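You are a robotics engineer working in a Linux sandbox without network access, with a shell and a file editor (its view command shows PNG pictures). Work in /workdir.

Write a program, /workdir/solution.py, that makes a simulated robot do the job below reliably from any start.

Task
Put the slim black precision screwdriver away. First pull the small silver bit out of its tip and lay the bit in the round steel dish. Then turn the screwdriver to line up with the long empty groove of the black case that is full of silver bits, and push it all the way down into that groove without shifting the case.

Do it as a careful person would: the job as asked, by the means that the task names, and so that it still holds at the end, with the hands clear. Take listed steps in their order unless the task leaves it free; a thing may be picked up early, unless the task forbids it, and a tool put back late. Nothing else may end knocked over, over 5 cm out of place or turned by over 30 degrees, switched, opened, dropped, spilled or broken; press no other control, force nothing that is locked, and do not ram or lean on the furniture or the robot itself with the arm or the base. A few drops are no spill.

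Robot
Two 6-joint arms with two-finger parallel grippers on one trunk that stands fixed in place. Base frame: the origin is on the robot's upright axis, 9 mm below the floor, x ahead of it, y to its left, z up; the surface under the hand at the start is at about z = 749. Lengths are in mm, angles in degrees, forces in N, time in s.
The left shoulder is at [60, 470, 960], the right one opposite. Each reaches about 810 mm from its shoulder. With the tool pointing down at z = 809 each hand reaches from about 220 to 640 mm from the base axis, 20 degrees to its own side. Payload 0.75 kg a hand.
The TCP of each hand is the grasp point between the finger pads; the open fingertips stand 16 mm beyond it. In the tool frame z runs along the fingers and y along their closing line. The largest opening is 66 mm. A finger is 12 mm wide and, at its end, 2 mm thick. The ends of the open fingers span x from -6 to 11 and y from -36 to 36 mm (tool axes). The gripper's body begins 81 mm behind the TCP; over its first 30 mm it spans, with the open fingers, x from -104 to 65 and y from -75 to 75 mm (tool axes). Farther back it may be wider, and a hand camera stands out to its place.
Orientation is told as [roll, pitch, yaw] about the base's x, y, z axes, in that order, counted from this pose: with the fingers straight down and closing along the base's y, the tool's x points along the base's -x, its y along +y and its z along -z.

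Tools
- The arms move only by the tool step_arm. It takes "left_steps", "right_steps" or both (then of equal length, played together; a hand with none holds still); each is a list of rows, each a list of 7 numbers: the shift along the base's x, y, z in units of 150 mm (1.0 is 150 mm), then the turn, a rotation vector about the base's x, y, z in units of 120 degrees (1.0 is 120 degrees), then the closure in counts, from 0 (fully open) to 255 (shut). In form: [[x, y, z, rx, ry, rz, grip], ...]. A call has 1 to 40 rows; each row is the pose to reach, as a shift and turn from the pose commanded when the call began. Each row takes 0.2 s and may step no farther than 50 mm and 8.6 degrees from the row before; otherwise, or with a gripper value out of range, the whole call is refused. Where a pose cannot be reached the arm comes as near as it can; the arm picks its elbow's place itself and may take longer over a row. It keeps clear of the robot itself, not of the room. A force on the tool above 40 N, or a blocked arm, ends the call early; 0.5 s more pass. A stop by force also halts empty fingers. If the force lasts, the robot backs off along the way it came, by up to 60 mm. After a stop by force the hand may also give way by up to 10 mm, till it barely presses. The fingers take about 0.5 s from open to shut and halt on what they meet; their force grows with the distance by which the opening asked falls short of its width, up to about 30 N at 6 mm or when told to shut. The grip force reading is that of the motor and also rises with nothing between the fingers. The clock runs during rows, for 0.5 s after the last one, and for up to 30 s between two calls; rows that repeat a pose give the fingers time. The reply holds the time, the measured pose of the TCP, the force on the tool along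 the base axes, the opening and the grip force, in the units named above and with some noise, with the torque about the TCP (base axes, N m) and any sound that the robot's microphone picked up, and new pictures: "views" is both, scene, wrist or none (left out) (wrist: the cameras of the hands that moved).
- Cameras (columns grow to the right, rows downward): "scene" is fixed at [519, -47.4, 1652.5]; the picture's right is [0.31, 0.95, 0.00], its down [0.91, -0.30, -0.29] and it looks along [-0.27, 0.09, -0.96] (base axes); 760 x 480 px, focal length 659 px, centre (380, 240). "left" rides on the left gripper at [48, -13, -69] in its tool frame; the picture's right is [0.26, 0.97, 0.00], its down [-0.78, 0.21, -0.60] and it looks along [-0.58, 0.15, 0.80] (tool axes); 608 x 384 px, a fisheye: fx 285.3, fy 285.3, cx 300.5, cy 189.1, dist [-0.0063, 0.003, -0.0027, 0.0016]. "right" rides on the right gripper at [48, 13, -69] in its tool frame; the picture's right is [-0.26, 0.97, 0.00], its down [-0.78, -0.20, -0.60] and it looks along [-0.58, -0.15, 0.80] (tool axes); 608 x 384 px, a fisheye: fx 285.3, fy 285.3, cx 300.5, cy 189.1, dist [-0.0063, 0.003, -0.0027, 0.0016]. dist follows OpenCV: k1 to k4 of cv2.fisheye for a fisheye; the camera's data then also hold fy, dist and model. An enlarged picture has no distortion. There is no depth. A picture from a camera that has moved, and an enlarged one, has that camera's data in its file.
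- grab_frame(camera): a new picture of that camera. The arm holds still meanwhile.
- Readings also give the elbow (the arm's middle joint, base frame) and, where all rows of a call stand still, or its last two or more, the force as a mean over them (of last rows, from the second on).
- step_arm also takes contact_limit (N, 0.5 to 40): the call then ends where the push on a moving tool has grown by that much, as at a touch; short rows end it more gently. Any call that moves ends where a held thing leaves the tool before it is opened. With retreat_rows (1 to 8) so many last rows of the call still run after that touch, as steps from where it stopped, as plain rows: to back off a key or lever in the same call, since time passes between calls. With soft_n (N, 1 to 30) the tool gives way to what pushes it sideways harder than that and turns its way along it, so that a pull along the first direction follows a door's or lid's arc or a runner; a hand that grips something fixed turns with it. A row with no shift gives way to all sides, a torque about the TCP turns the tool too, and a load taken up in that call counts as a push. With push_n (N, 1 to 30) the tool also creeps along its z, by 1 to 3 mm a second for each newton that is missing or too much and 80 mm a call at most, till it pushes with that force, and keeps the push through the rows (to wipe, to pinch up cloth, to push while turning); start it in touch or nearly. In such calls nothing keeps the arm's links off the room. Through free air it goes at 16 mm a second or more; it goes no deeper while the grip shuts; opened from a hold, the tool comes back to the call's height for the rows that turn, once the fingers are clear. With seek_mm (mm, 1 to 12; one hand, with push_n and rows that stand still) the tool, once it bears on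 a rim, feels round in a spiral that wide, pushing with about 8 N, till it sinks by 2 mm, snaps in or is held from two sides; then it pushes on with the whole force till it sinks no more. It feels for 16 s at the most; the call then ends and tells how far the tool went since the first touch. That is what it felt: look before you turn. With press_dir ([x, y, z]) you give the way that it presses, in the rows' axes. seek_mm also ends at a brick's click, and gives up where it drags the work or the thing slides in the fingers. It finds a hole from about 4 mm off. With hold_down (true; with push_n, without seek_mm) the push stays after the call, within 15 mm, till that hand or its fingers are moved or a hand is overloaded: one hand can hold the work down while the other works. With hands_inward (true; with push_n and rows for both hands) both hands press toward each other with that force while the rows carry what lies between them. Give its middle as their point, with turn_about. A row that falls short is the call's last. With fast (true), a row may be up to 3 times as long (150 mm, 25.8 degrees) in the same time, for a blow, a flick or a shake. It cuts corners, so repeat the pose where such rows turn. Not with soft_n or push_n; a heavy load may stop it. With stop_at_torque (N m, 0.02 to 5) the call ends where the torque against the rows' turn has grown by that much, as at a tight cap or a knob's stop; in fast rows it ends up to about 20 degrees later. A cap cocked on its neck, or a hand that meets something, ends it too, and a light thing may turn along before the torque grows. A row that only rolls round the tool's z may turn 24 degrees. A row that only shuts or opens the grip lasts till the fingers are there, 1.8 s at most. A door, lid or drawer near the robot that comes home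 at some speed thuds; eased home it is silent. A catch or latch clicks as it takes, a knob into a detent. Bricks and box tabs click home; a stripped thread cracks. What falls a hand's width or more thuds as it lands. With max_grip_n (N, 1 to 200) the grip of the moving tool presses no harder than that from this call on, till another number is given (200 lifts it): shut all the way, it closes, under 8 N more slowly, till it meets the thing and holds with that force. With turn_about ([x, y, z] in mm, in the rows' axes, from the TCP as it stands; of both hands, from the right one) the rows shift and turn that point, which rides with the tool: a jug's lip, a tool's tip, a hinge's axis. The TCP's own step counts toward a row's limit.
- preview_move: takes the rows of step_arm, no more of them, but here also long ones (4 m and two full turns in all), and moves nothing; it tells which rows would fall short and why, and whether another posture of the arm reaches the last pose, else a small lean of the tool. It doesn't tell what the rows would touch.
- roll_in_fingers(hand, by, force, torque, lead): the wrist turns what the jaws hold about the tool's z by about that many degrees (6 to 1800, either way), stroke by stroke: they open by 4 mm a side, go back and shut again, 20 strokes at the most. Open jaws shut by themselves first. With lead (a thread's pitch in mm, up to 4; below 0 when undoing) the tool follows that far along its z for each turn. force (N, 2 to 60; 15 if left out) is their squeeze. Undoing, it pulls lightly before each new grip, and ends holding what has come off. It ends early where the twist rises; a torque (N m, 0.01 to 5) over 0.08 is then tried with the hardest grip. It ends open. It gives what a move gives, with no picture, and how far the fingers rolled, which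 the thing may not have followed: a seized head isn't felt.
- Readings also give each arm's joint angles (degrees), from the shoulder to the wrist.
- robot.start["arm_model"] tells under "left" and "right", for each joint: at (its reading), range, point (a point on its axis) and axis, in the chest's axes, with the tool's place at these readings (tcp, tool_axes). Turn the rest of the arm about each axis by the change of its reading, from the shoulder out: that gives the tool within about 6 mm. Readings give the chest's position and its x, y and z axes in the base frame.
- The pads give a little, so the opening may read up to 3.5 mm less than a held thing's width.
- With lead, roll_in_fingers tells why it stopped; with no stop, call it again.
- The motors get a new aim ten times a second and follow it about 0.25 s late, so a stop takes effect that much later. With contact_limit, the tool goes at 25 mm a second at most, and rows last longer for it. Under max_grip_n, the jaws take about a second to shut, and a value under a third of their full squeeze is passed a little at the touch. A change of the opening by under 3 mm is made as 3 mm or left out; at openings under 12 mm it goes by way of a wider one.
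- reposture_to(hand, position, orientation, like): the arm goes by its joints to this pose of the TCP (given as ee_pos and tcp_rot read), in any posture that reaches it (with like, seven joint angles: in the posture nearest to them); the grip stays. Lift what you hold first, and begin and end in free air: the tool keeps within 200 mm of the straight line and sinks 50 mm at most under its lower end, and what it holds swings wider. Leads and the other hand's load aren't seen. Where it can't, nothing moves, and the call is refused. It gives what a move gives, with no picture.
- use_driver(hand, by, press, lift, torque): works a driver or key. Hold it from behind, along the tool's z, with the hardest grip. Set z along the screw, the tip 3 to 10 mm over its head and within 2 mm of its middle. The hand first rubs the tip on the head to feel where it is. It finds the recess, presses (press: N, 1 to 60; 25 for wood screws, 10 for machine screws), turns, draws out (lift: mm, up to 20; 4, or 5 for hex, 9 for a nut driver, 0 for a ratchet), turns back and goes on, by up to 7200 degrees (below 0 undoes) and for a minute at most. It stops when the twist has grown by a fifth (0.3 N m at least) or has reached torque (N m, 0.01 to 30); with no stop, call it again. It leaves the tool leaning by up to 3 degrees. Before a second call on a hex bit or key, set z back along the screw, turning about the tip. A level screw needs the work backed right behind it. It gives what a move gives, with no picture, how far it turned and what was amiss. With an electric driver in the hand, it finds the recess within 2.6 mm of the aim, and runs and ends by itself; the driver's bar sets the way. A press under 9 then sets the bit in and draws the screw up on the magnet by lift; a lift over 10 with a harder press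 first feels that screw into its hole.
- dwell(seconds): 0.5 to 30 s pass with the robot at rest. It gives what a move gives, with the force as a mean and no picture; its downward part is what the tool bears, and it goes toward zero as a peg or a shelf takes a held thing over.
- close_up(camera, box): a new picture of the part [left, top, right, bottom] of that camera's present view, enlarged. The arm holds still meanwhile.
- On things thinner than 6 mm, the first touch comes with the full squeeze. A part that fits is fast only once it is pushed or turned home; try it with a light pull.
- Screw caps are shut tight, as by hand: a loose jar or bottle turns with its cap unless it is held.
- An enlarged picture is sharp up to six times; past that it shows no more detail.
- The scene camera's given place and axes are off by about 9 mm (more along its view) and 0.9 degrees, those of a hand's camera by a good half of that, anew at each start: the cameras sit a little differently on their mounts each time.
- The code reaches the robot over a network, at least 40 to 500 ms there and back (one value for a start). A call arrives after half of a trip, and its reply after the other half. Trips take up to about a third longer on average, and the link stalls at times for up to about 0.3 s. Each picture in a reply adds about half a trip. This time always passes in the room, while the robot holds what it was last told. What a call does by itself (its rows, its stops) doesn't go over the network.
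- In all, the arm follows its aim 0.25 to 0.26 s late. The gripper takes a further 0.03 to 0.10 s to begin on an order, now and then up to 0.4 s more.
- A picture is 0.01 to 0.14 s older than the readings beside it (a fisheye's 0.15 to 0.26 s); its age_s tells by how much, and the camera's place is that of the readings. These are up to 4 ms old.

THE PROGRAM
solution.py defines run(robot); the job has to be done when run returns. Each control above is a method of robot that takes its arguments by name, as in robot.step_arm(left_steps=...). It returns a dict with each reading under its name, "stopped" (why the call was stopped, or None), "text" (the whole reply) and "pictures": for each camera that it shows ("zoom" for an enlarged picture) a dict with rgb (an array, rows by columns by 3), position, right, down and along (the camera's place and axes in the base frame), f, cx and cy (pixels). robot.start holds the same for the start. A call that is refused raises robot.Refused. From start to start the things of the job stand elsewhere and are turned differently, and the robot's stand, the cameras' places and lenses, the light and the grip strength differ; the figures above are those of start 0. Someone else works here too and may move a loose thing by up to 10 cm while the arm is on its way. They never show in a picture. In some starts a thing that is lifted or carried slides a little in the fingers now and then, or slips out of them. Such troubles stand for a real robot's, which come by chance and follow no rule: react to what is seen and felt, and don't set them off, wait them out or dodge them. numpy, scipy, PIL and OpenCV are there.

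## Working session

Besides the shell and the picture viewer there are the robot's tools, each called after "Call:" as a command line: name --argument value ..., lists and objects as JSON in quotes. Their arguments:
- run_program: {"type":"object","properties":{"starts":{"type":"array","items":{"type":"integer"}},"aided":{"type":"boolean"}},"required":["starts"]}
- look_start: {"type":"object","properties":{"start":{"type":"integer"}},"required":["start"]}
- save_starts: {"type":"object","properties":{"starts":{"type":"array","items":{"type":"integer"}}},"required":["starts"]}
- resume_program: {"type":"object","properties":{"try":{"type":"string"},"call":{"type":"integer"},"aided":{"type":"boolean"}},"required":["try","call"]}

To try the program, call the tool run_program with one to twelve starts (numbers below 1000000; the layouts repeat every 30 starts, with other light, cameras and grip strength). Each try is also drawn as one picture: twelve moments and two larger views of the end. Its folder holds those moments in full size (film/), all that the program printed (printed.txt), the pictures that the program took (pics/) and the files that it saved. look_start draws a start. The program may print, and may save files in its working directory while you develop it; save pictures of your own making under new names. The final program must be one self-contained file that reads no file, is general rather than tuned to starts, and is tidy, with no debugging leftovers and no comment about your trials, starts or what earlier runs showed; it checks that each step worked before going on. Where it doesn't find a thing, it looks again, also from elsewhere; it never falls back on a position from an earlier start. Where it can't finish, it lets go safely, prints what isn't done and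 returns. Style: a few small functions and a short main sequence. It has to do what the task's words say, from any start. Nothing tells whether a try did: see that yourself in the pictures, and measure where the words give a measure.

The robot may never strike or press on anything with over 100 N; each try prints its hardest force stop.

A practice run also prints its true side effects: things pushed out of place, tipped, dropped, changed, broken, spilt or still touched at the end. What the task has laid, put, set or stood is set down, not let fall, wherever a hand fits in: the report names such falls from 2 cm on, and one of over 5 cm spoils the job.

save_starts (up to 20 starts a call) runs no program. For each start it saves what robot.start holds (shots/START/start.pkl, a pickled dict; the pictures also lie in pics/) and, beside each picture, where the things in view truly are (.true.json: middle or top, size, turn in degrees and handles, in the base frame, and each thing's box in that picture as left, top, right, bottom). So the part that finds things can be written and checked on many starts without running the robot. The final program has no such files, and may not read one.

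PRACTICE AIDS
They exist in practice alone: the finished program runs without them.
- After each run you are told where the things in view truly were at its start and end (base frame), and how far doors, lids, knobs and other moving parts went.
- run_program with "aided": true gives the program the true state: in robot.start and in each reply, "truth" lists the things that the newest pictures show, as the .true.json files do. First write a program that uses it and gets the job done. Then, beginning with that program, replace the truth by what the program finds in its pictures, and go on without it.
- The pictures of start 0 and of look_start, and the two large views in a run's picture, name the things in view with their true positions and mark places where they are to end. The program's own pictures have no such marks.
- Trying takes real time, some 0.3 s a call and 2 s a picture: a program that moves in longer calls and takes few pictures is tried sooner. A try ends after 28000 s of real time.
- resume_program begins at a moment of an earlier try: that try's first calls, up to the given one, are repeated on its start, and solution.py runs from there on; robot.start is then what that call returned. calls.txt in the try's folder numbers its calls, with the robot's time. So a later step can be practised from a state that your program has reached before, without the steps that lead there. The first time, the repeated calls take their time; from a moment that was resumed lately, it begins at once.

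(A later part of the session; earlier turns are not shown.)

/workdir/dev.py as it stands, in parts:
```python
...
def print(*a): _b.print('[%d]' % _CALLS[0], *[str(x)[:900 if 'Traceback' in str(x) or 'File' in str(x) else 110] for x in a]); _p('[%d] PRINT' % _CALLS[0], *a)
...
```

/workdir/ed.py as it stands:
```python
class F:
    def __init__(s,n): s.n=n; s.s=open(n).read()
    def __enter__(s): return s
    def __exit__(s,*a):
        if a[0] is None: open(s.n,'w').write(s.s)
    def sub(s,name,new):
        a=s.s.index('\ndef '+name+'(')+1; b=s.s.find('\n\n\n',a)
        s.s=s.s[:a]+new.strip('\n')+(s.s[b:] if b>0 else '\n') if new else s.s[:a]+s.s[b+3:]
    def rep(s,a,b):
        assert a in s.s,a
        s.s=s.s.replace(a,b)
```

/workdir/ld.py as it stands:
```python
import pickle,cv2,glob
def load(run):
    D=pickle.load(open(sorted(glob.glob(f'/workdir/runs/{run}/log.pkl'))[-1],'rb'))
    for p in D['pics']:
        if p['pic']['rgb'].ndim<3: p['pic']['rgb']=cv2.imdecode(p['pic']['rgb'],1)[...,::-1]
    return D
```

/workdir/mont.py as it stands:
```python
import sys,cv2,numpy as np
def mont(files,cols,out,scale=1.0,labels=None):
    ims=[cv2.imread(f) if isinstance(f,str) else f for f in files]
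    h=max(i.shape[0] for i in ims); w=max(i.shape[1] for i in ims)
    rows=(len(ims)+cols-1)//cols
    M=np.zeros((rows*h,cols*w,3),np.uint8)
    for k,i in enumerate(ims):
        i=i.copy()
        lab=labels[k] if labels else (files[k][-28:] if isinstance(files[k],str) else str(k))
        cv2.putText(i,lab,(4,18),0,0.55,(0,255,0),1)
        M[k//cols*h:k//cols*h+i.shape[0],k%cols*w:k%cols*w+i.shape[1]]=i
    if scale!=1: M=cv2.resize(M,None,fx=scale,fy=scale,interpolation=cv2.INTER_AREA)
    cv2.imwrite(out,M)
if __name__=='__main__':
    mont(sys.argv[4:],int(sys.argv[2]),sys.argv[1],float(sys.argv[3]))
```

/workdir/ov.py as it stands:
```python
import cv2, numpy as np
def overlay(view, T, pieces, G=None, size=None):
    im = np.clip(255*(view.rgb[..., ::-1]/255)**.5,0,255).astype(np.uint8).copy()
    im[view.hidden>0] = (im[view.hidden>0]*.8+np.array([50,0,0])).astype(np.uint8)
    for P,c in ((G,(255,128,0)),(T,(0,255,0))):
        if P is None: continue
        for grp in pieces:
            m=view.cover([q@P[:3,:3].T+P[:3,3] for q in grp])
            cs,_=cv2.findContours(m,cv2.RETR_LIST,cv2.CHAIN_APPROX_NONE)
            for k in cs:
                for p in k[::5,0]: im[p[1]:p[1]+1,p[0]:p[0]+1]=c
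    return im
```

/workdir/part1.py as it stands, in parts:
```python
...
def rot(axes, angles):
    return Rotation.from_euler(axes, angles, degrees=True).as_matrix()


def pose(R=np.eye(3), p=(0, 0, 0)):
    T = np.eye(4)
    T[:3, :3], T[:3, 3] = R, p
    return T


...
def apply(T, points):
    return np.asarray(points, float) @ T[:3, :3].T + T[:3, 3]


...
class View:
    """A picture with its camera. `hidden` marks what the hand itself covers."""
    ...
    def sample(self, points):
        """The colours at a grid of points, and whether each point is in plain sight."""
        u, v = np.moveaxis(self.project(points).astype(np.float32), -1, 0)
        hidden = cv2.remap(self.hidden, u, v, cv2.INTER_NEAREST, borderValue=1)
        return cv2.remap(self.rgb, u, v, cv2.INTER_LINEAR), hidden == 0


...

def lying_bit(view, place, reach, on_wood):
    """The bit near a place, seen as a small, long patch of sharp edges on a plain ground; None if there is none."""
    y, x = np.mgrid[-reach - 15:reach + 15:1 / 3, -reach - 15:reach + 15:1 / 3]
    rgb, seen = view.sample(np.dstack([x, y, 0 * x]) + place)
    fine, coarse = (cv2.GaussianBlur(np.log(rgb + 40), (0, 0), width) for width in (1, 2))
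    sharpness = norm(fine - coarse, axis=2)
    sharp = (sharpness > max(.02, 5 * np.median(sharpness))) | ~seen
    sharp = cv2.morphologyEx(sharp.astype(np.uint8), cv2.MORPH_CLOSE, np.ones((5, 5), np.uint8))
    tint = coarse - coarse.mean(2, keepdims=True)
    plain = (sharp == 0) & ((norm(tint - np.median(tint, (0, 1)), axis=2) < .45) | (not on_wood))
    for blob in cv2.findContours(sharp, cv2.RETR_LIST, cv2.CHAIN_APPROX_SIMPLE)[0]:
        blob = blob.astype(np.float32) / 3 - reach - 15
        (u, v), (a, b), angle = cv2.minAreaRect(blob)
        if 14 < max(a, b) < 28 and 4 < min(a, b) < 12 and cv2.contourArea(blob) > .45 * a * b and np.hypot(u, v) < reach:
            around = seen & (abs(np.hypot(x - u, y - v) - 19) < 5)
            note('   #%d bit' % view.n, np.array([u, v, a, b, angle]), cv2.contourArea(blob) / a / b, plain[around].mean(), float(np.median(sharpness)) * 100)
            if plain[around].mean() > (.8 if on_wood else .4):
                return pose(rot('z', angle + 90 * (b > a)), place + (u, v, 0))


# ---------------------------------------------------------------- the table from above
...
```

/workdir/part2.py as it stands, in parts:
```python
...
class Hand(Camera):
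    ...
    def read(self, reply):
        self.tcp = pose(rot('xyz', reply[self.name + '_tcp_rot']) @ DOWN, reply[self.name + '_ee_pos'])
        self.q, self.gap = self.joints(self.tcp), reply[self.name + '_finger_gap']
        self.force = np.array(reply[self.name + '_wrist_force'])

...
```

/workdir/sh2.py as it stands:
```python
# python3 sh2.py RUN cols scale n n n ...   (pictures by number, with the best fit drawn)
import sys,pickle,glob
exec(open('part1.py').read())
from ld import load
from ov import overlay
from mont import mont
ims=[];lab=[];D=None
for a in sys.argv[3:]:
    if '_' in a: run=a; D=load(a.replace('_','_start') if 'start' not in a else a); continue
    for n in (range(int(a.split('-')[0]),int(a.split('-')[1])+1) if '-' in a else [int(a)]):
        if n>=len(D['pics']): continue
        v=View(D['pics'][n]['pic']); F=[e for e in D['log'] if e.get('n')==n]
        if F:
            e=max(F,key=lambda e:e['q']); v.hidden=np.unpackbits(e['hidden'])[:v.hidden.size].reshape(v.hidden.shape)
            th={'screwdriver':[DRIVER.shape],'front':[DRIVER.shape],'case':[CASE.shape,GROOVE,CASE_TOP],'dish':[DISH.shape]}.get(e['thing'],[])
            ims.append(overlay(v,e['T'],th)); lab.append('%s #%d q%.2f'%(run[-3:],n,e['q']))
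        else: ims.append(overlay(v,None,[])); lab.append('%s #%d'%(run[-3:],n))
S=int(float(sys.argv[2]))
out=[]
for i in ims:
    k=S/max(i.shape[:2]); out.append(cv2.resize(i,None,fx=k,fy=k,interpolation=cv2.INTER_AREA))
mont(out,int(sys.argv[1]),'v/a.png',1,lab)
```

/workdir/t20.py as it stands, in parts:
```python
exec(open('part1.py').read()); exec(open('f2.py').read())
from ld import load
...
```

```bash
cd /workdir && python3 -c "
from ld import load
D=load('026_start13'); print([(n,p['call']) for n,p in enumerate(D['pics']) if 205<p['call']<240])"; python3 sh2.py 4 400 026_25 35 36 48 026_11 40 41 36 026_13 41 42 55-58
```

```text
[(53, 207), (54, 209), (55, 214), (56, 215), (57, 216), (58, 217), (59, 219), (60, 220), (61, 221), (62, 222), (63, 224), (64, 225), (65, 226), (66, 227), (67, 230), (68, 231), (69, 232), (70, 233), (71, 235), (72, 236), (73, 237), (74, 239)]
```

View /workdir/v/a.png

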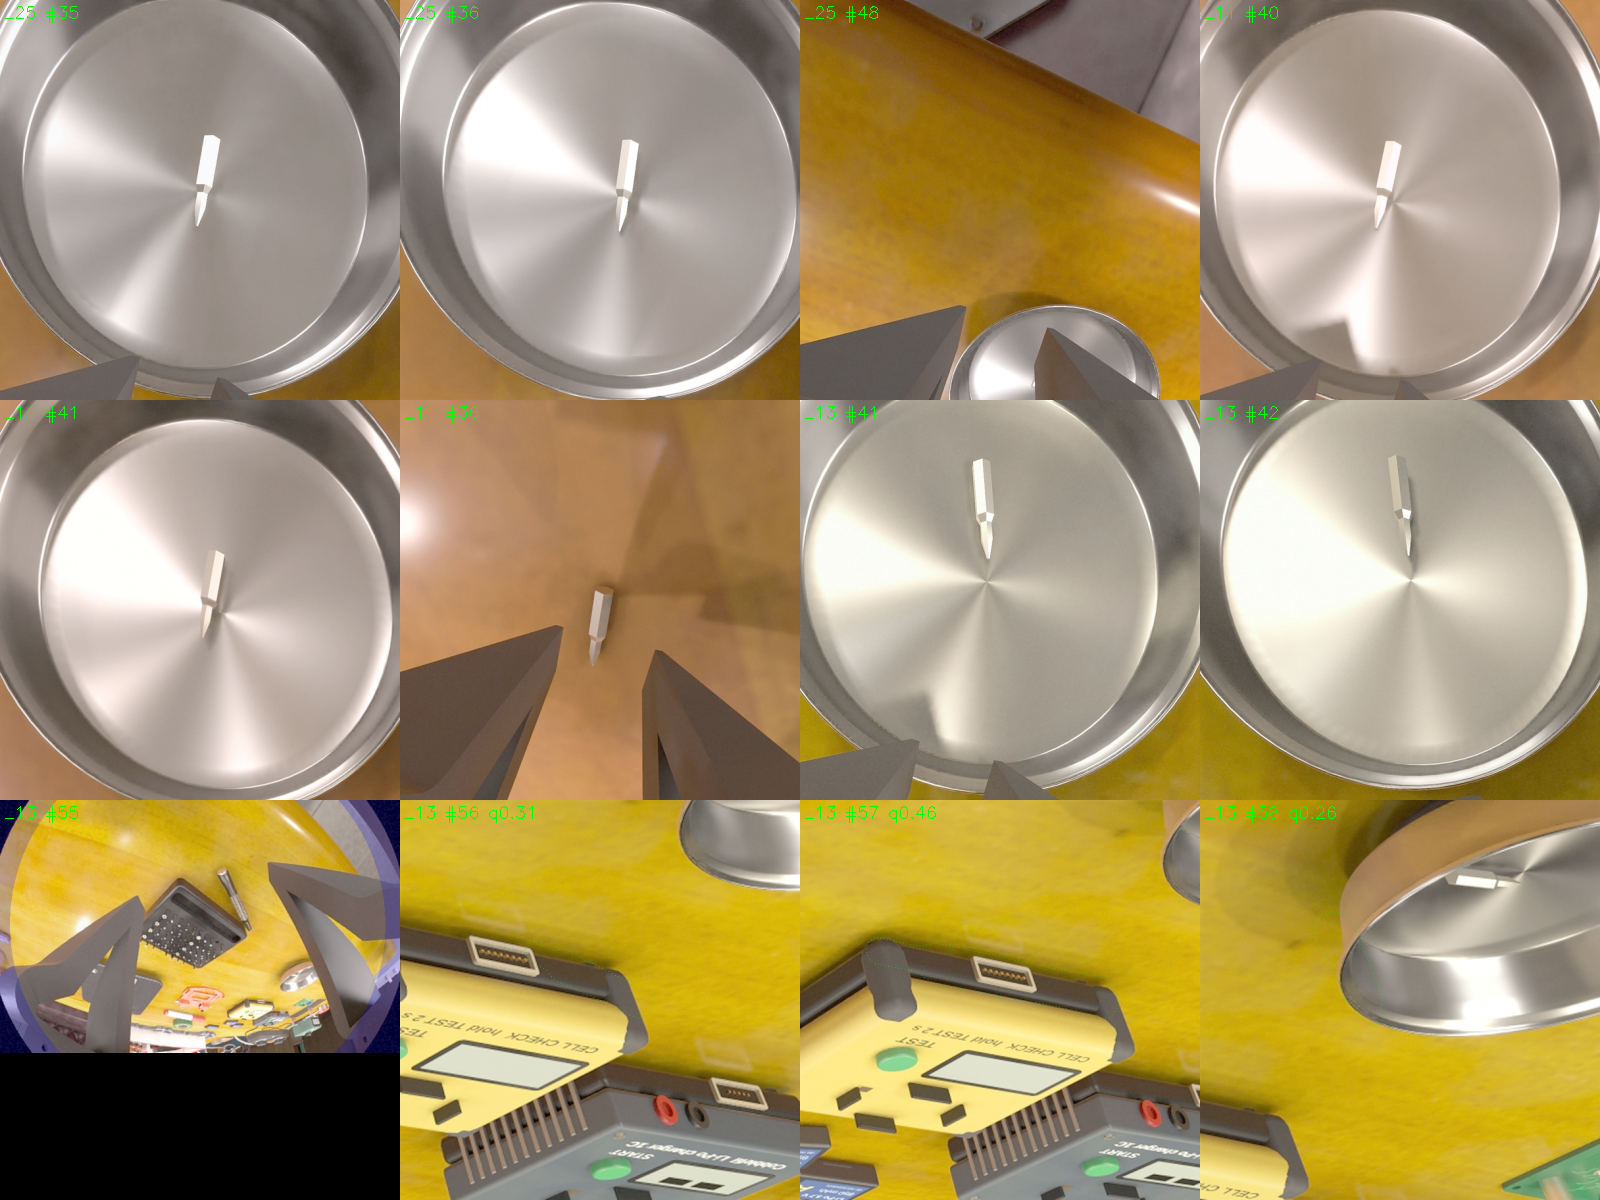

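```bash
cd /workdir && python3 - <<'E'
from ed import F
with F('part1.py') as f:
    f.sub('lying_bit','''
def lying_bit(view, place, reach, on_wood):
    """The bit near a place, seen as a small, long patch of sharp edges on a plain ground; None if there is none."""
    y, x = np.mgrid[-reach - 15:reach + 15:1 / 3, -reach - 15:reach + 15:1 / 3]
    rgb, seen = view.sample(np.dstack([x, y, 0 * x]) + place)
    fine, coarse = (cv2.GaussianBlur(np.log(rgb + 40), (0, 0), width) for width in (1, 2))
    sharpness, tint = norm(fine - coarse, axis=2), coarse - coarse.mean(2, keepdims=True)
    ground = (norm(tint - np.median(tint, (0, 1)), axis=2) < .45) | (not on_wood)
    for least in np.maximum((.07, .045, .03, .02), 5 * np.median(sharpness)):
        sharp = cv2.morphologyEx(np.uint8((sharpness > least) | ~seen), cv2.MORPH_CLOSE, np.ones((7, 7), np.uint8))
        for patch in cv2.findContours(sharp, cv2.RETR_LIST, cv2.CHAIN_APPROX_SIMPLE)[0]:
            patch = np.float32(patch) / 3 - reach - 15
            (u, v), (a, b), angle = cv2.minAreaRect(patch)
            if 13 < max(a, b) < 27 and 4.5 < min(a, b) < 10 and cv2.contourArea(patch) > .45 * a * b:
                around = seen & (abs(np.hypot(x - u, y - v) - 19) < 5)
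                plain = np.mean((ground & (sharpness < .04))[around])
                note('   #%d bit' % view.n, np.array([u, v, a, b, angle]), float(least), cv2.contourArea(patch) / a / b, plain)
                if np.hypot(u, v) < reach and plain > (.75 if on_wood else .5):
                    return pose(rot('z', angle + 90 * (b > a)), place + (u, v, 0))
''')
E
cat > t21.py <<'E'
import sys
exec(open('part1.py').read())
from ld import load
np.set_printoptions(precision=1,suppress=True,linewidth=170)
def note(*a): print(*[round(x,2) if isinstance(x,float) else x for x in a],end=' ')
for r,ns in (('025_start8',[31]),('025_start10',[28]),('025_start20',[28]),('025_start27',[37]),('026_start25',[27,28,35,36,40,41]),('026_start11',[32,33,40,41,45,46]),('026_start13',[41,42,46,47])):
    D=load(r)
    for n in ns:
        e=[e for e in D['log'] if e.get('thing')=='dish' and e['n']<n][-1]; v=View(D['pics'][n]['pic']); v.n=n
        print(r,n,lying_bit(v,apply(e['T'],(0,0,16)),30,False) is not None)
E
python3 t21.py
```

```text
025_start8 31 False
025_start10 28 False
   #28 bit [-36.4  39.3  23.1   7.9  41.8] 0.07 0.61 0.88    #28 bit [-38.5 -38.4   9.   26.4  44.4] 0.07 0.55 0.82 025_start20 28 False
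   #37 bit [35.1 30.5  6.6 13.8 19.2] 0.04 0.64 0.88 025_start27 37 False
026_start25 27 False
026_start25 28 False
   #35 bit [-1.3 -1.  22.8  7.  79.7] 0.07 0.69 1.0 026_start25 35 True
   #36 bit [-1.6 -0.9  8.8 22.3  5.9] 0.07 0.6 1.0 026_start25 36 True
   #40 bit [-0.6 -0.7 23.   6.6 81.9] 0.07 0.74 1.0 026_start25 40 True
   #41 bit [-0.6 -0.4  8.7 22.5  5.7] 0.07 0.57 1.0 026_start25 41 True
   #32 bit [12.8 38.  13.7  9.3  0. ] 0.03 0.7 0.91 026_start11 32 False
   #33 bit [37.4 38.8  9.1 26.7 47.7] 0.02 0.54 0.87 026_start11 33 False
   #40 bit [ 4.2 -3.8  9.4 22.2  9. ] 0.07 0.57 1.0 026_start11 40 True
   #41 bit [ 3.4 -1.5  9.  21.  13.3] 0.07 0.53 1.0 026_start11 41 True
   #45 bit [ 4.  -2.7 22.7  9.3 90. ] 0.07 0.57 1.0 026_start11 45 True
   #46 bit [ 3.8 -1.7  9.  20.9 13.1] 0.07 0.53 1.0 026_start11 46 True
   #41 bit [  4.  -15.3   6.1  23.9   9.8] 0.07 0.75 0.96 026_start13 41 True
   #42 bit [-40.3  18.8  20.7   7.2  68.2] 0.07 0.65 0.81 026_start13 42 False
   #46 bit [  2.9 -14.5   6.   23.8   9.5] 0.07 0.75 0.94 026_start13 46 True
   #47 bit [-39.8  21.8  23.7   7.5  64.3] 0.07 0.62 0.81 026_start13 47 False
```

```bash
cd /workdir && cat mk.sh && wc -l part1.py part2.py part3.py dev.py && cat dev.py && cat part3.py
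```

```text
cat part1.py part2.py part3.py dev.py > solution.py && python3 -c "import solution"
  422 part1.py
  164 part2.py
  390 part3.py
   73 dev.py
 1049 total


# ---------------- development only
import pickle as _pickle, traceback as _tb
np.set_printoptions(precision=1, suppress=True, linewidth=170)
_LOG, _PICS, _CALLS = [], [], [0]
import builtins as _b, io as _io
_NOTES = _io.StringIO()
def _p(*a): _b.print(*a, file=_NOTES)
def print(*a): _b.print('[%d]' % _CALLS[0], *[str(x)[:900 if 'Traceback' in str(x) or 'File' in str(x) else 110] for x in a]); _p('[%d] PRINT' % _CALLS[0], *a)
def note(*a): _p('[%d]' % _CALLS[0], *[round(float(x), 2) if isinstance(x, float) else x for x in a])
def truth(robot, cam, seen=None):
    if 'truth' not in robot._r.start: return
    r = robot.grab_frame(camera=cam); ts = r.get('truth', [])
    g = [t for t in ts if t['name'] == 'bit case groove']; d = [t for t in ts if 'precision' in t['name']]
    if g and d and cam == 'right':
        G = pose(rot('z', (g[0]['yaw'] - 90) % 180), g[0]['top'])
        t = apply(inv(G), d[0]['centre']) + (0, 0, 7)
        note('TRUE', t, d[0]['tilt'], 'groove', np.array(g[0]['top'][:2] + [g[0]['yaw']]), *(() if seen is None else ('seen-true', seen[:3, 3] + (0, 0, 28.5) - t)))
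    else: note('TRUE', [(t['name'][:9], t.get('centre', t.get('top')), t.get('tilt')) for t in ts if 'precision' in t['name'] or 'dish' in t['name'] or ('bit' in t['name'] and 'case' not in t['name'] and t['size'][2] < 24 and t.get('tilt', 0) > 45)])
_init = View.__init__
def _view(self, picture):
    _init(self, picture); self.n = len(_PICS); _PICS.append(dict(pic=dict(picture), call=_CALLS[0]))
View.__init__ = _view
_fit_thing = fit_thing
def fit_thing(view, thing, guess, doubt, *a, **k):
    T, q = _fit_thing(view, thing, guess, doubt, *a, **k)
    _LOG.append(dict(n=view.n, hidden=np.packbits(view.hidden), thing=thing.name, guess=guess, doubt=doubt, T=T, q=q))
    if doubt not in (12, 15) or q > .6: _p('   #%d %s d%.0f q%.2f' % (view.n, thing.name[:5], doubt, q), T[:3, 3], (T - guess)[:3, 3], turn_between(guess, T))
    return T, q
_fit_driver = fit_driver
def fit_driver(view, guess, doubts, *a):
    T, q = _fit_driver(view, guess, doubts, *a)
    if doubts[0] != doubts[1]: _LOG.append(dict(n=view.n, hidden=np.packbits(view.hidden), thing='screwdriver', guess=guess, doubt=doubts, T=T, q=q)); _p('   #%d in hand' % view.n)
    return T, q
class _Robot:
    def __init__(s, r):
        s._r = r
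        if len(r.start.get('pictures', {})) < 3:
            s.start = dict(r.dwell(seconds=.5)); s.start['pictures'] = {c: r.grab_frame(camera=c)['pictures'][c] for c in ('scene', 'left', 'right')}
    def __getattr__(s, k):
        f = getattr(s._r, k)
        if k in ('start', 'Refused'): return f
        def g(**kw):
            r = f(**kw); _CALLS[0] += 1
            _LOG.append(dict(call=_CALLS[0], fn=k, kw=kw, r={a: b for a, b in r.items() if a != 'pictures'}))
            for l in r.get('text', '').split('\n'):
                if any(w in l for w in ('sound', 'heard', 'click', 'thud', 'microphone')): note('SOUND', l)
            if r.get('stopped'): note('STOPPED', r['stopped'])
            return r
        return g
_run = run
def run(robot):
    try: _run(_Robot(robot))
    except Exception: print(_tb.format_exc()[-900:])
    finally:
        for p in _PICS: p['pic']['rgb'] = cv2.imencode('.jpg', np.ascontiguousarray(p['pic']['rgb'][..., ::-1]), [cv2.IMWRITE_JPEG_QUALITY, 97, cv2.IMWRITE_JPEG_SAMPLING_FACTOR, cv2.IMWRITE_JPEG_SAMPLING_FACTOR_444])[1]
        open('notes.txt', 'w').write(_NOTES.getvalue())
        _pickle.dump(dict(log=_LOG, pics=_PICS), open('log.pkl', 'wb'))

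_lay_bit = lay_bit
def lay_bit(job, once=[]):
    if LAY_ON_TABLE and not once:
        once.append(1); left = job.left
        P = pose(rot('z', 60), (job.spot[0] + 30, job.spot[1] + 20, left.table)) @ pitched(-30)
        park(job.right); left.move(moved(P, 50 * UP)); left.touch_down(P, 21, 30); left.move(moved(left.T, 8 * UP)); left.grip(14); job.bit_last = moved(left.T, (15, 25, 0)); rise(left)
    _lay_bit(job)
LAY_ON_TABLE = True

_shift = shift
def shift(x=0., y=0., z=0.):
    return _shift(x + MISS, y, z + 2) if (x, y, z) == (-2.5, 1, 5) and MISS else _shift(x, y, z)
MISS = 10


# ---------------------------------------------------------------- finding things

GOOD_FIT = .62


class Job:
    """The cameras and hands, where the things were last seen, and a bare spot on the table to work over."""

    def __init__(self, robot):
        self.scene, self.left, self.right = Camera(robot, 'scene'), Hand(robot, 'left'), Hand(robot, 'right')
        self.robot, self.hands = robot, (self.left, self.right)
        self.places, self.spot, self.bit_last, self.pinch = {}, None, None, PINCH


def picture(camera, thing, T=None, margin=0):
    """The camera's whole view, or a close one of the thing at a pose."""
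    view = camera.look(None if T is None else np.vstack(placed(T, thing.shape)), margin)
    if camera.held is not None and thing is not DRIVER:
        view.hidden |= view.cover(placed(camera.T @ camera.held, DRIVER.shape), 8)
    return view


def find(camera, thing):
    """Searches a camera's whole view for the thing; None if it is not there."""
    for guess in candidates(picture(camera, thing), thing, camera.table):
        view = picture(camera, thing, guess, 25)
        ray = guess[:3, 3] - view.pose[:3, 3]
        T, quality = best(fit_thing(view, thing, moved(guess @ pose(rot('z', turn)), ray * rise / ray[2]), 12)
                          for turn in ((0,) if thing is DISH else (0, 180)) for rise in (0, -22, 22))
        if quality > max(GOOD_FIT, thing.least_fit):
            return T


def track(hand, thing, seen, doubt):
    """Measures the thing again where it was seen."""
    view = picture(hand, thing, seen, 12 + doubt)
    T, quality = best(fit_thing(view, thing, moved(seen, rise * doubt * UP), doubt) for rise in (0, .6, -.6))
    if quality < thing.least_fit:
        raise Trouble(f'the {thing.name} is no longer where the {hand.name} hand saw it')
    return T


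def locate(job, thing):
    """Roughly where the thing lies: as last seen, else by the scene camera, else by the hands' cameras."""
    if thing.name not in job.places:
        for hand in job.hands:
            park(hand)
        T = find(job.scene, thing)
        for hand in job.hands:
            for side in (250, 50):
                if T is None:
                    hand.move(shift(340, -side * hand.sign, hand.table + 150) @ pitched(0), 45)
                    T = find(hand, thing)
            park(hand)
        if T is None:
            raise Trouble(f'the {thing.name} is nowhere to be seen')
        job.places[thing.name] = T
    return job.places[thing.name]


def sight(job, hand, thing, viewpoint):
    """Finds the thing with the hand's camera, from a viewpoint in the thing's frame or from others near it."""
    start = level(locate(job, thing), hand.table + thing.origin) @ viewpoint
    for aside, rise in ((0, 0), (-50, 30), (50, 70)):
        hand.settle(hand.within_reach(moved(start @ shift(y=aside), rise * UP)), 10, 25 if hand.loaded else 45)
        T = find(hand, thing)
        if T is not None:
            job.places[thing.name] = T
            return T
    del job.places[thing.name]
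    raise Trouble(f'the {hand.name} hand does not see the {thing.name}')


def approach(hand, thing, seen, stations):
    """Goes through poses given in the thing's frame and measures the thing anew at each."""
    for station in stations:
        before = hand.T
        hand.settle(seen @ station, 1 + apart(station, stations[-1]) / 15)
        seen = track(hand, thing, seen, min(2 + apart(hand.T, before) / 8, 15))
    return seen


# ---------------------------------------------------------------- handling

def rise(hand):
    """Brings the hand up clear of everything on the table."""
    missing = hand.table + 90 - hand.T[2, 3]
    if missing > 0:
        hand.move(hand.within_reach(moved(hand.T, missing * UP)))


def park(hand):
    """Takes the hand aside; with a load it stays over the table."""
    x, y, height = (340, 330, 100) if hand.loaded else (240, 510, 200)
    goal = shift(x, -y * hand.sign, hand.table + height) @ pitched(25 if hand.held is not None else 0)
    if apart(goal, hand.T) > 40:
        rise(hand)
        hand.move(goal, 25 if hand.loaded else 45)


def grasp(pitch):
    """The fingertips' pose on the screwdriver, in its frame."""
    return shift(-8, 0, 5 * np.sin(np.radians(pitch)) - DRIVER_RADIUS) @ pitched(pitch)


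HOLD = grasp(25)
PINCH = shift(SOCKET + 4.5, 0, -4.5) @ pitched(-48)


def measure_hold(hand):
    """Checks that the screwdriver is in the hand and measures how it sits there; against black only its cap shows."""
    if not 9 < hand.gap < 14:
        raise Trouble(f'the screwdriver is not in the {hand.name} hand')
    view = picture(hand, DRIVER, hand.T @ hand.held, 15)
    slid, (cap_fit,) = fit(view, hand.T @ hand.held, [cap_edge(view)], (8, .3, .1, .01, .01, .01))
    T, quality = fit_driver(view, slid, (4, .8, 2, 1, 4, 1))
    note('held q', cap_fit, quality, hand.gap, (inv(slid) @ hand.T)[:3, 3], (inv(T) @ hand.T)[:3, 3], turn_between(pitched(25), inv(T) @ hand.T))
    if quality > .8 or cap_fit > .55:
        hand.held = inv(hand.T) @ (T if quality > .8 else slid)


def pick_up(job, hand, hold):
    hand.grip(66)
    seen = sight(job, hand, DRIVER, shift(-75, 0, 115) @ pitched(8))
    if hand.strain(seen @ hold) > 35:
        raise Trouble(f'the {hand.name} hand cannot reach the screwdriver')
    hand.grip(26)
    seen = approach(hand, DRIVER, seen, [hold @ shift(z=-distance) for distance in (65, 25)])
    hand.touch_down(seen @ hold, 6, 12)
    note('at grasp', (inv(seen) @ hand.T)[:3, 3], 'want', hold[:3, 3], hand.force)
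    hand.grip(0)
    hand.held, hand.table = inv(hold), hand.T[2, 3] - 2
    hand.move(moved(hand.T, 45 * UP))
    measure_hold(hand)


def put_down(job, hand):
    """Sets the screwdriver down on the bare spot, pointing away from the robot."""
    place = shift(*job.spot[:2], hand.table + DRIVER_RADIUS) @ inv(hand.held)
    hand.move(moved(place, 50 * UP))
    hand.touch_down(place, 18, 25)
    job.places[DRIVER.name], hand.held = hand.T @ hand.held, None
    hand.grip(26)
    park(hand)


def take_driver(job):
    """Gets the screwdriver into the right hand; if that cannot grip it well, it is moved to the bare spot first."""
    right = job.right
    if right.held is not None and apart(inv(right.held), HOLD) > 14:
        put_down(job, right)
    if right.held is None:
        driver = level(locate(job, DRIVER), right.table)
        if right.strain(driver @ HOLD) > 8:
            hand, hold = min(((hand, grasp(pitch)) for pitch in (25, 35, 5) for hand in job.hands),
                             key=lambda choice: choice[0].strain(driver @ choice[1]))
            park(job.left if hand is right else right)
            pick_up(job, hand, hold)
            put_down(job, hand)
        park(job.left)
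        pick_up(job, right, HOLD)


# ---------------------------------------------------------------- the steps

def look_around(job):
    for thing in (DRIVER, CASE, DISH):
        locate(job, thing)
    job.spot = bare_spot(job.scene.look(), job.scene.table, locate(job, DRIVER))


def measure_fingers(job):
    """Each hand looks at its fingertips against the table, at several places if something dark is behind them."""
    for hand in job.hands:
        results = []
        for x, y in ((310, -370 * hand.sign), job.spot[:2] - (30, 0), (330, -280 * hand.sign), (300, -150 * hand.sign)):
            hand.move(shift(x, y, hand.table + 85) @ pitched(0), 45)
            results.append(hand.find_fingertips())
            note('tips', hand.name, results[-1][0][:3, 3], results[-1][1])
            if best(results)[1] > .85:
                break
        park(hand)
        if best(results)[1] < GOOD_FIT:
            raise Trouble(f'the {hand.name} hand does not make out its fingertips')
        hand.tip = best(results)[0]


def present_bit(job):
    """Holds the screwdriver out to the left hand and returns its pose as that hand sees it."""
    left, right = job.hands
    right.settle(pose(rot('z', 75), (*job.spot[:2], right.table + 75)) @ inv(right.held), 3)
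    measure_hold(right)
    driver = right.T @ right.held
    left.grip(18)
    if apart(left.T, driver @ PINCH) > 150:
        left.move(moved(driver @ PINCH @ shift(z=-90), 60 * UP), 45)
    left.settle(driver @ PINCH @ shift(z=-80), 3)
    view = picture(left, FRONT, driver, 40)
    seen, quality = best(fit_thing(view, FRONT, driver @ shift(x, y), 15) for x in (0, -20, 20) for y in (0, -20, 20))
    if quality < GOOD_FIT:
        raise Trouble('the left hand does not see the tip of the screwdriver')
    return seen


def pull_bit(job):
    """Done when the socket is seen empty."""
    take_driver(job)
    left, pinch = job.left, job.pinch
    seen = approach(left, FRONT, present_bit(job), [pinch @ shift(z=-distance) for distance in (40, 18, 0)])
    job.bit_last = left.T
    if apart(seen @ pinch, left.T) > 1.5:
        seen = approach(left, FRONT, seen, [pinch])
    note('at pinch', (inv(seen) @ left.T)[:3, 3], 'want', pinch[:3, 3])
    left.grip(0)
    note('pinched', left.gap)
    on_socket = left.gap > 5
    if on_socket:
        left.grip(18)
    left.move(moved(left.T, 28 * seen[:3, 0]), 3, touching=True)
    seen = track(left, FRONT, seen, 6)
    note('pulled', left.gap, (inv(seen) @ left.T)[:3, 3])
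    if not socket_empty(picture(left, FRONT, seen, 12), seen):
        job.pinch = shift(2 if on_socket else -1) @ pinch
        left.grip(18)
        left.move(left.T @ shift(z=-80))
        raise Trouble('the bit did not come out')


def over_dish(job):
    """Brings the left hand over the dish; returns the pose of its fingertips on the dish's floor."""
    left, right = job.hands
    dish = locate(job, DISH)
    too_near = 170 - norm((dish - right.T)[:2, 3])
    if too_near > 10:
        right.move(moved(right.T, too_near * rot('z', 75) @ (-1, 0, 0)))
    x, y, _ = dish[:3, 3] - left.shoulder
    floor = pose(rot('z', np.degrees(np.arctan2(y, x)) + 120), DISH_FLOOR * UP) @ pitched(-30)
    dish = sight(job, left, DISH, floor @ shift(-15, 0, -95))
    return approach(left, DISH, dish, [floor @ shift(z=-45)]) @ floor


def look_for_bit(hand, place, reach, on_wood=True):
    return lying_bit(hand.look(np.array([place]), reach + 15), place, reach, on_wood)


def bit_in_dish(left, floor):
    for backed in ((-25, 0, -60), (-20, 30, -80)):
        left.move(floor @ shift(*backed))
        if look_for_bit(left, floor[:3, 3] + 2 * UP, 30, on_wood=False) is not None:
            return True
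    return False


def search_table(job):
    """Looks for the bit around where the left hand lost it."""
    left = job.left
    park(job.right)
    for offset in ((0, 0), (0, 90), (0, -90), (80, 45), (80, -45), (-80, 45), (-80, -45)):
        place = np.append(job.bit_last[:2, 3] + offset, left.table + 2)
        left.settle(left.within_reach(shift(*place) @ shift(10, 0, 120) @ pitched(0)), 10, 45)
        bit = look_for_bit(left, place, 60)
        if bit is not None:
            return bit


def pick_up_bit(left, bit):
    """The first touch gives the table's height, and with that the bit's exact place."""
    left.grip(18)
    for height, doubt in ((45, 21), (18, 6)):
        bit = min((bit, bit @ pose(rot('z', 180))), key=lambda T: -T[:2, 0] @ (1, -.5))
        left.settle(bit @ shift(z=height) @ pitched(0), 2)
        bit = look_for_bit(left, level(bit, left.table + 2)[:3, 3], 25)
        if bit is None:
            raise Trouble('the left hand lost sight of the bit')
        bit = min((bit, bit @ pose(rot('z', 180))), key=lambda T: T[:3, 0] @ left.T[:3, 0])
        left.touch_down(level(bit, left.table) @ pitched(0), doubt, doubt + 6)
        left.table = left.T[2, 3]
        truth(left.robot, 'left')
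    left.grip(0)
    left.move(moved(left.T, 50 * UP))
    if not left.loaded:
        raise Trouble('the left hand missed the bit')


def lay_bit(job):
    """Done when the bit is seen in the dish, or has left the fingers inside it and lies nowhere around."""
    left = job.left
    if not left.loaded:
        left.grip(18)
        floor = over_dish(job)
        if bit_in_dish(left, floor):
            return
        bit = search_table(job)
        if bit is None and apart(job.bit_last, floor) < 40:
            return
        if bit is None:
            raise Trouble('the bit is neither in the dish nor on the table')
        pick_up_bit(left, bit)
    floor = over_dish(job)
    left.touch_down(floor, 12, 20)
    note('in dish', left.gap, (left.T - floor)[:3, 3])
    job.bit_last = left.T
    left.grip(14)
    if not bit_in_dish(left, floor):
        raise Trouble('the bit is not seen in the dish')


def lay_driver(job):
    """The fingers do not fit into the groove, so they let go with the screwdriver at its mouth."""
    take_driver(job)
    park(job.left)
    right = job.right
    mouth = shift(GROOVE_X, 0, CASE_HEIGHT + DRIVER_RADIUS) @ pose(rot('z', 90)) @ shift(-2.5, 1, 5)
    case = sight(job, right, CASE, mouth @ shift(-52, -25, 82) @ inv(right.held))
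    for offset in ((-32, -14, 45), (-12, -5, 25), (0, 0, 9)):
        case = approach(right, CASE, case, [mouth @ shift(*offset) @ inv(right.held)])
    truth(job.robot, 'right', inv(case @ mouth) @ right.T @ right.held)
    job.places[CASE.name] = case
    measure_hold(right)
    right.settle(case @ mouth @ inv(right.held), 1, 4)
    truth(job.robot, 'right', inv(case @ mouth) @ right.T @ right.held)
    right.held = None
    right.grip(17)
    truth(job.robot, 'right')
    rise(right)


def sweep_ends(right, top):
    """Nudges an end that rests on the rim into the groove."""
    right.grip(0)
    for end in (-1, 1):
        for along, height in ((85, 25), (85, 3.5), (56, 3.5), (56, 25)):
            right.settle(top @ shift(0, end * along, -height), 1 + height / 10, 5)


def push_driver(job):
    """Presses on the screwdriver with both fingertips; their height tells whether it is all the way down."""
    right = job.right
    right.grip(50)
    push = shift(GROOVE_X, 0, CASE_HEIGHT) @ pitched(0)
    case = sight(job, right, CASE, shift(20, 0, 100) @ push)
    case = approach(right, CASE, case, [shift(z=height) @ push for height in (45, 22)])
    right.touch_down(case @ push, 12, 15)
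    height = apply(inv(case), right.T[:3, 3])[2] - CASE_HEIGHT
    note('felt', (inv(case) @ right.T)[:3, 3], right.force)
    truth(job.robot, 'right')
    if height < -5:
        raise Trouble('the groove is empty')
    if height > 4:
        right.move(case @ shift(z=25) @ push)
        sweep_ends(right, case @ push)
        raise Trouble('the screwdriver stands out of the groove')
    touched = right.T
    for depth in (13, -4):
        right.move(right.lowered(touched, depth), 4, touching=True)
        note('pushed', (inv(case) @ right.T)[:3, 3], right.force)
    truth(job.robot, 'right')
    park(right)


def recover(job):
    """After a step went wrong: notes what has left the hands and lifts them clear."""
    reply = job.robot.dwell(seconds=1)
    for hand in job.hands:
        hand.read(reply)
        if hand is job.left and hand.closure == 255:
            job.bit_last = hand.T
        if hand.held is not None and not hand.loaded:
            job.places[DRIVER.name], hand.held = hand.T @ hand.held, None
        rise(hand)


def persist(step, job, tries):
    for left_over in reversed(range(tries)):
        try:
            return step(job)
        except Trouble as trouble:
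            print(f'{step.__name__}: {trouble}')
            if not left_over:
                raise
            recover(job)


def run(robot):
    job = Job(robot)
    for step in (look_around, measure_fingers, pull_bit, lay_bit, lay_driver, push_driver):
        note('==', step.__name__)
        persist(step, job, 8 if step in (pull_bit, lay_driver) else 3)
```

```bash
cd /workdir && cat part2.py && cat ed.py sh2.py ld.py
```

```text
# ---------------------------------------------------------------- cameras and arms

class Camera:
    """`table` is the table's height as this camera has it: a rough figure till it is measured."""

    def __init__(self, robot, name):
        self.robot, self.name, self.table, self.held = robot, name, 740., None
        self.wide = View(robot.start['pictures'][name])

    def look(self, points=None, margin=0):
        """A new picture: the whole view, or enlarged around the points with a margin in mm."""
        if points is None:
            reply = self.robot.grab_frame(camera=self.name)
        else:
            uv, size = self.wide.project(points), np.array(self.wide.light.shape[::-1])
            margin *= self.wide.scale(points.mean(0))
            border = np.array([60 * self.wide.fisheye, 0])
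            low = np.clip(uv.min(0) - margin, border, size - border - 40)
            high = np.clip(uv.max(0) + margin, low + 40, size - border)
            reply = self.robot.close_up(camera=self.name, box=[int(x) for x in (*low, *high)])
        return View(next(iter(reply['pictures'].values())))


class Hand(Camera):
    """An arm. `T` is the pose of the middle between its fingertips, `held` that of the screwdriver from there."""

    PLAY = np.array([.14, .95, .38, .1, .16, .14])    # how far friction lets each joint trail its command
    NOTICE = np.array([.04, .06, .07, .15, .12, .15])  # the least change of a joint that is worth a command

    def __init__(self, robot, side):
        super().__init__(robot, side)
        self.sign = 1 if side == 'right' else -1
        self.shoulder = np.array([60., -470. * self.sign, 960.])
        self.tip, self.closure = shift(z=16), 0
        self.read(robot.start)
        self.mount = inv(self.tcp) @ self.wide.pose
        self.aim, self.sag, self.way, self.play = self.q, np.zeros(6), np.zeros(6), self.PLAY

    @property
    def T(self):
        return self.tcp @ self.tip

    @property
    def loaded(self):
        return self.closure == 255 and self.gap > .8

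    def read(self, reply):
        self.tcp = pose(rot('xyz', reply[self.name + '_tcp_rot']) @ DOWN, reply[self.name + '_ee_pos'])
        self.q, self.gap = self.joints(self.tcp), reply[self.name + '_finger_gap']
        self.force = np.array(reply[self.name + '_wrist_force'])

    def forward(self, q):
        upper = rot('ZY', [self.sign * q[0], q[1]])
        lower = upper @ rot('y', q[2])
        R = lower @ rot('ZYZ', [self.sign * q[3], q[4], self.sign * q[5]])
        return pose(R, self.shoulder + upper @ (60, 0, 300) + 300 * lower[:, 2] + 200 * R[:, 2])

    def joints(self, tcp):
        wrist = apply(tcp, (0, 0, -200)) - self.shoulder
        upper, kink = np.hypot(60, 300), np.arctan2(60, 300)
        bend = np.arccos(np.clip((wrist @ wrist - upper ** 2 - 300 ** 2) / (600 * upper), -1, 1))
        lean = np.arctan2(norm(wrist[:2]), wrist[2]) - np.arctan2(300 * np.sin(bend), upper + 300 * np.cos(bend))
        swing = np.arctan2(wrist[1], wrist[0])
        lower = Rotation.from_euler('ZY', [swing, lean + bend])
        a, b, c = (lower.inv() * Rotation.from_matrix(tcp[:3, :3])).as_euler('ZYZ')
        return np.degrees([self.sign * swing, lean - kink, bend + kink, self.sign * a, b, self.sign * c])

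    def stretch(self, T):
        """How far the wrist is from the shoulder with the fingertips at this pose."""
        return norm(apply(T @ inv(self.tip), (0, 0, -200)) - self.shoulder)

    def strain(self, T):
        """How far a pose lies outside what the arm reaches with ease."""
        q = self.joints(T @ inv(self.tip))
        return max(self.stretch(T) - 560, 0) + 5 * max(20 - q[4], abs(q[3]) - 140, abs(q[5]) - 140, 0)

    def within_reach(self, T):
        inward = self.shoulder - apply(T @ inv(self.tip), (0, 0, -200))
        return moved(T, inward * max(1 - 580 / norm(inward), 0))

    def command(self, aims, **options):
        """Sends joint angles as rows, with more rows between those that lie far apart."""
        path, last = [], self.aim
        for aim in aims:
            A, B = self.forward(last), self.forward(aim)
            count = int(max(apart(A, B) / 45, norm(turn_between(A, B)) / 8)) + 1
            path += list(np.linspace(last, aim, count + 1)[1:])
            last = aim
        for first in range(0, len(path), 40):
            A, part = self.forward(self.aim), path[first:first + 40]
            rows = [[*((B - A)[:3, 3] / 150), *(turn_between(A, B) / 120), self.closure]
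                    for B in map(self.forward, part)]
            reply = self.robot.step_arm(**{self.name + '_steps': rows}, **options)
            self.read(reply)
            self.aim = self.q + self.sag if reply['stopped'] else part[-1]
            if reply['stopped']:
                return reply['stopped']

    def move(self, goal, step=25., touching=False):
        """Goes straight to the goal, leading each joint by its play, and learns from where it ends up."""
        if self.stretch(goal) > 600:
            raise Trouble(f'the {self.name} hand does not reach far enough')
        start, way, at, aims = self.T, np.zeros(6), self.q, []
        turn, travel = turn_between(start, goal), (goal - start)[:3, 3]
        count = int(max(norm(travel) / step, norm(turn) / 5)) + 1
        for share in np.arange(1, count + 1) / count:
            q = self.joints(pose(turned(share * turn) @ start[:3, :3], start[:3, 3] + share * travel) @ inv(self.tip))
            worth = abs(q - at) > self.NOTICE
            way, at = np.where(worth, np.sign(q - at), way), np.where(worth, q, at)
            aims.append(at + self.sag + way * self.play)
        stopped = self.command(aims + aims[-1:] * 2)
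        if stopped:
            raise Trouble(f'the {self.name} arm was stopped: {stopped}')
        if not touching:
            miss = (at - self.q) * abs(way)
            miss *= np.where(abs(miss) > .3, 1, .6)
            turned_back = (way * self.way < 0) & (norm(travel) < 30) & (norm(turn) < 5)
            play = np.clip(self.play + .5 * turned_back * way * miss, .5 * self.PLAY, 1.5 * self.PLAY)
            self.sag, self.play = self.sag + miss - way * (play - self.play), play
        self.way = np.where(way != 0, way, self.way)

    def settle(self, goal, within=1.2, step=25.):
        for _ in range(8):
            self.move(goal, step)
            if apart(goal, self.T) < within and norm(turn_between(self.T, goal)) < within:
                break

    def lowered(self, T, depth):
        """A pose farther down and a little toward the shoulder: so the soft arm presses without dragging."""
        inward = (self.shoulder - T[:3, 3]) * (1, 1, 0)
        return moved(T, depth * (.45 * inward / norm(inward) - UP))

    def touch_down(self, goal, above, below):
        """Goes down in small steps, from so far above the goal to so far below, till something holds the hand back."""
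        self.settle(self.lowered(goal, -above), 1 + above / 10)
        for depth in np.arange(3 - above, below + 7, 3):
            before = self.T[2, 3]
            self.move(self.lowered(goal, depth), 8, touching=True)
            note('   down', depth, self.T[2, 3] - before, self.T[2, 3] - goal[2, 3] + depth, self.force)
            if before - self.T[2, 3] < 1 and self.T[2, 3] - goal[2, 3] + depth > 4:
                return
        raise Trouble(f'the {self.name} hand felt nothing under it')

    def grip(self, gap):
        """Sets the opening with the arm at ease; 0 shuts the fingers with their full force."""
        self.closure = round(255 * (1 - gap / 66))
        self.command([self.q + self.sag] * 6)

    def look(self, points=None, margin=0):
        self.wide.pose = self.tcp @ self.mount
        view = super().look(points, margin)
        view.hidden |= view.cover(placed(self.T, fingers(self.gap, WHOLE_FINGER)), 4)
        return view

    def find_fingertips(self):
        """Where the open fingers are from the TCP, by the hand's own camera, and how well that fits."""
        ends, roots = fingers(self.gap, FINGER_END), fingers(self.gap, FINGER_ROOT)
        self.wide.pose = self.tcp @ self.mount
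        view = super().look(np.vstack(placed(self.T, ends)), 16)
        part = Part(ends, without_glints(view.light, 5), .03, lambda T: view.cover(placed(T, roots), 2))
        T, shares = fit(view, self.T, [part], (8, 8, 8, .4, .4, .4))
        return inv(self.tcp) @ T, shares[0]
class F:
    def __init__(s,n): s.n=n; s.s=open(n).read()
    def __enter__(s): return s
    def __exit__(s,*a):
        if a[0] is None: open(s.n,'w').write(s.s)
    def sub(s,name,new):
        a=s.s.index('\ndef '+name+'(')+1; b=s.s.find('\n\n\n',a)
        s.s=s.s[:a]+new.strip('\n')+(s.s[b:] if b>0 else '\n') if new else s.s[:a]+s.s[b+3:]
    def rep(s,a,b):
        assert a in s.s,a
        s.s=s.s.replace(a,b)
# python3 sh2.py RUN cols scale n n n ...   (pictures by number, with the best fit drawn)
import sys,pickle,glob
exec(open('part1.py').read())
from ld import load
from ov import overlay
from mont import mont
ims=[];lab=[];D=None
for a in sys.argv[3:]:
    if '_' in a: run=a; D=load(a.replace('_','_start') if 'start' not in a else a); continue
    for n in (range(int(a.split('-')[0]),int(a.split('-')[1])+1) if '-' in a else [int(a)]):
        if n>=len(D['pics']): continue
        v=View(D['pics'][n]['pic']); F=[e for e in D['log'] if e.get('n')==n]
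        if F:
            e=max(F,key=lambda e:e['q']); v.hidden=np.unpackbits(e['hidden'])[:v.hidden.size].reshape(v.hidden.shape)
            th={'screwdriver':[DRIVER.shape],'front':[DRIVER.shape],'case':[CASE.shape,GROOVE,CASE_TOP],'dish':[DISH.shape]}.get(e['thing'],[])
            ims.append(overlay(v,e['T'],th)); lab.append('%s #%d q%.2f'%(run[-3:],n,e['q']))
        else: ims.append(overlay(v,None,[])); lab.append('%s #%d'%(run[-3:],n))
S=int(float(sys.argv[2]))
out=[]
for i in ims:
    k=S/max(i.shape[:2]); out.append(cv2.resize(i,None,fx=k,fy=k,interpolation=cv2.INTER_AREA))
mont(out,int(sys.argv[1]),'v/a.png',1,lab)
import pickle,cv2,glob
def load(run):
    D=pickle.load(open(sorted(glob.glob(f'/workdir/runs/{run}/log.pkl'))[-1],'rb'))
    for p in D['pics']:
        if p['pic']['rgb'].ndim<3: p['pic']['rgb']=cv2.imdecode(p['pic']['rgb'],1)[...,::-1]
    return D
```

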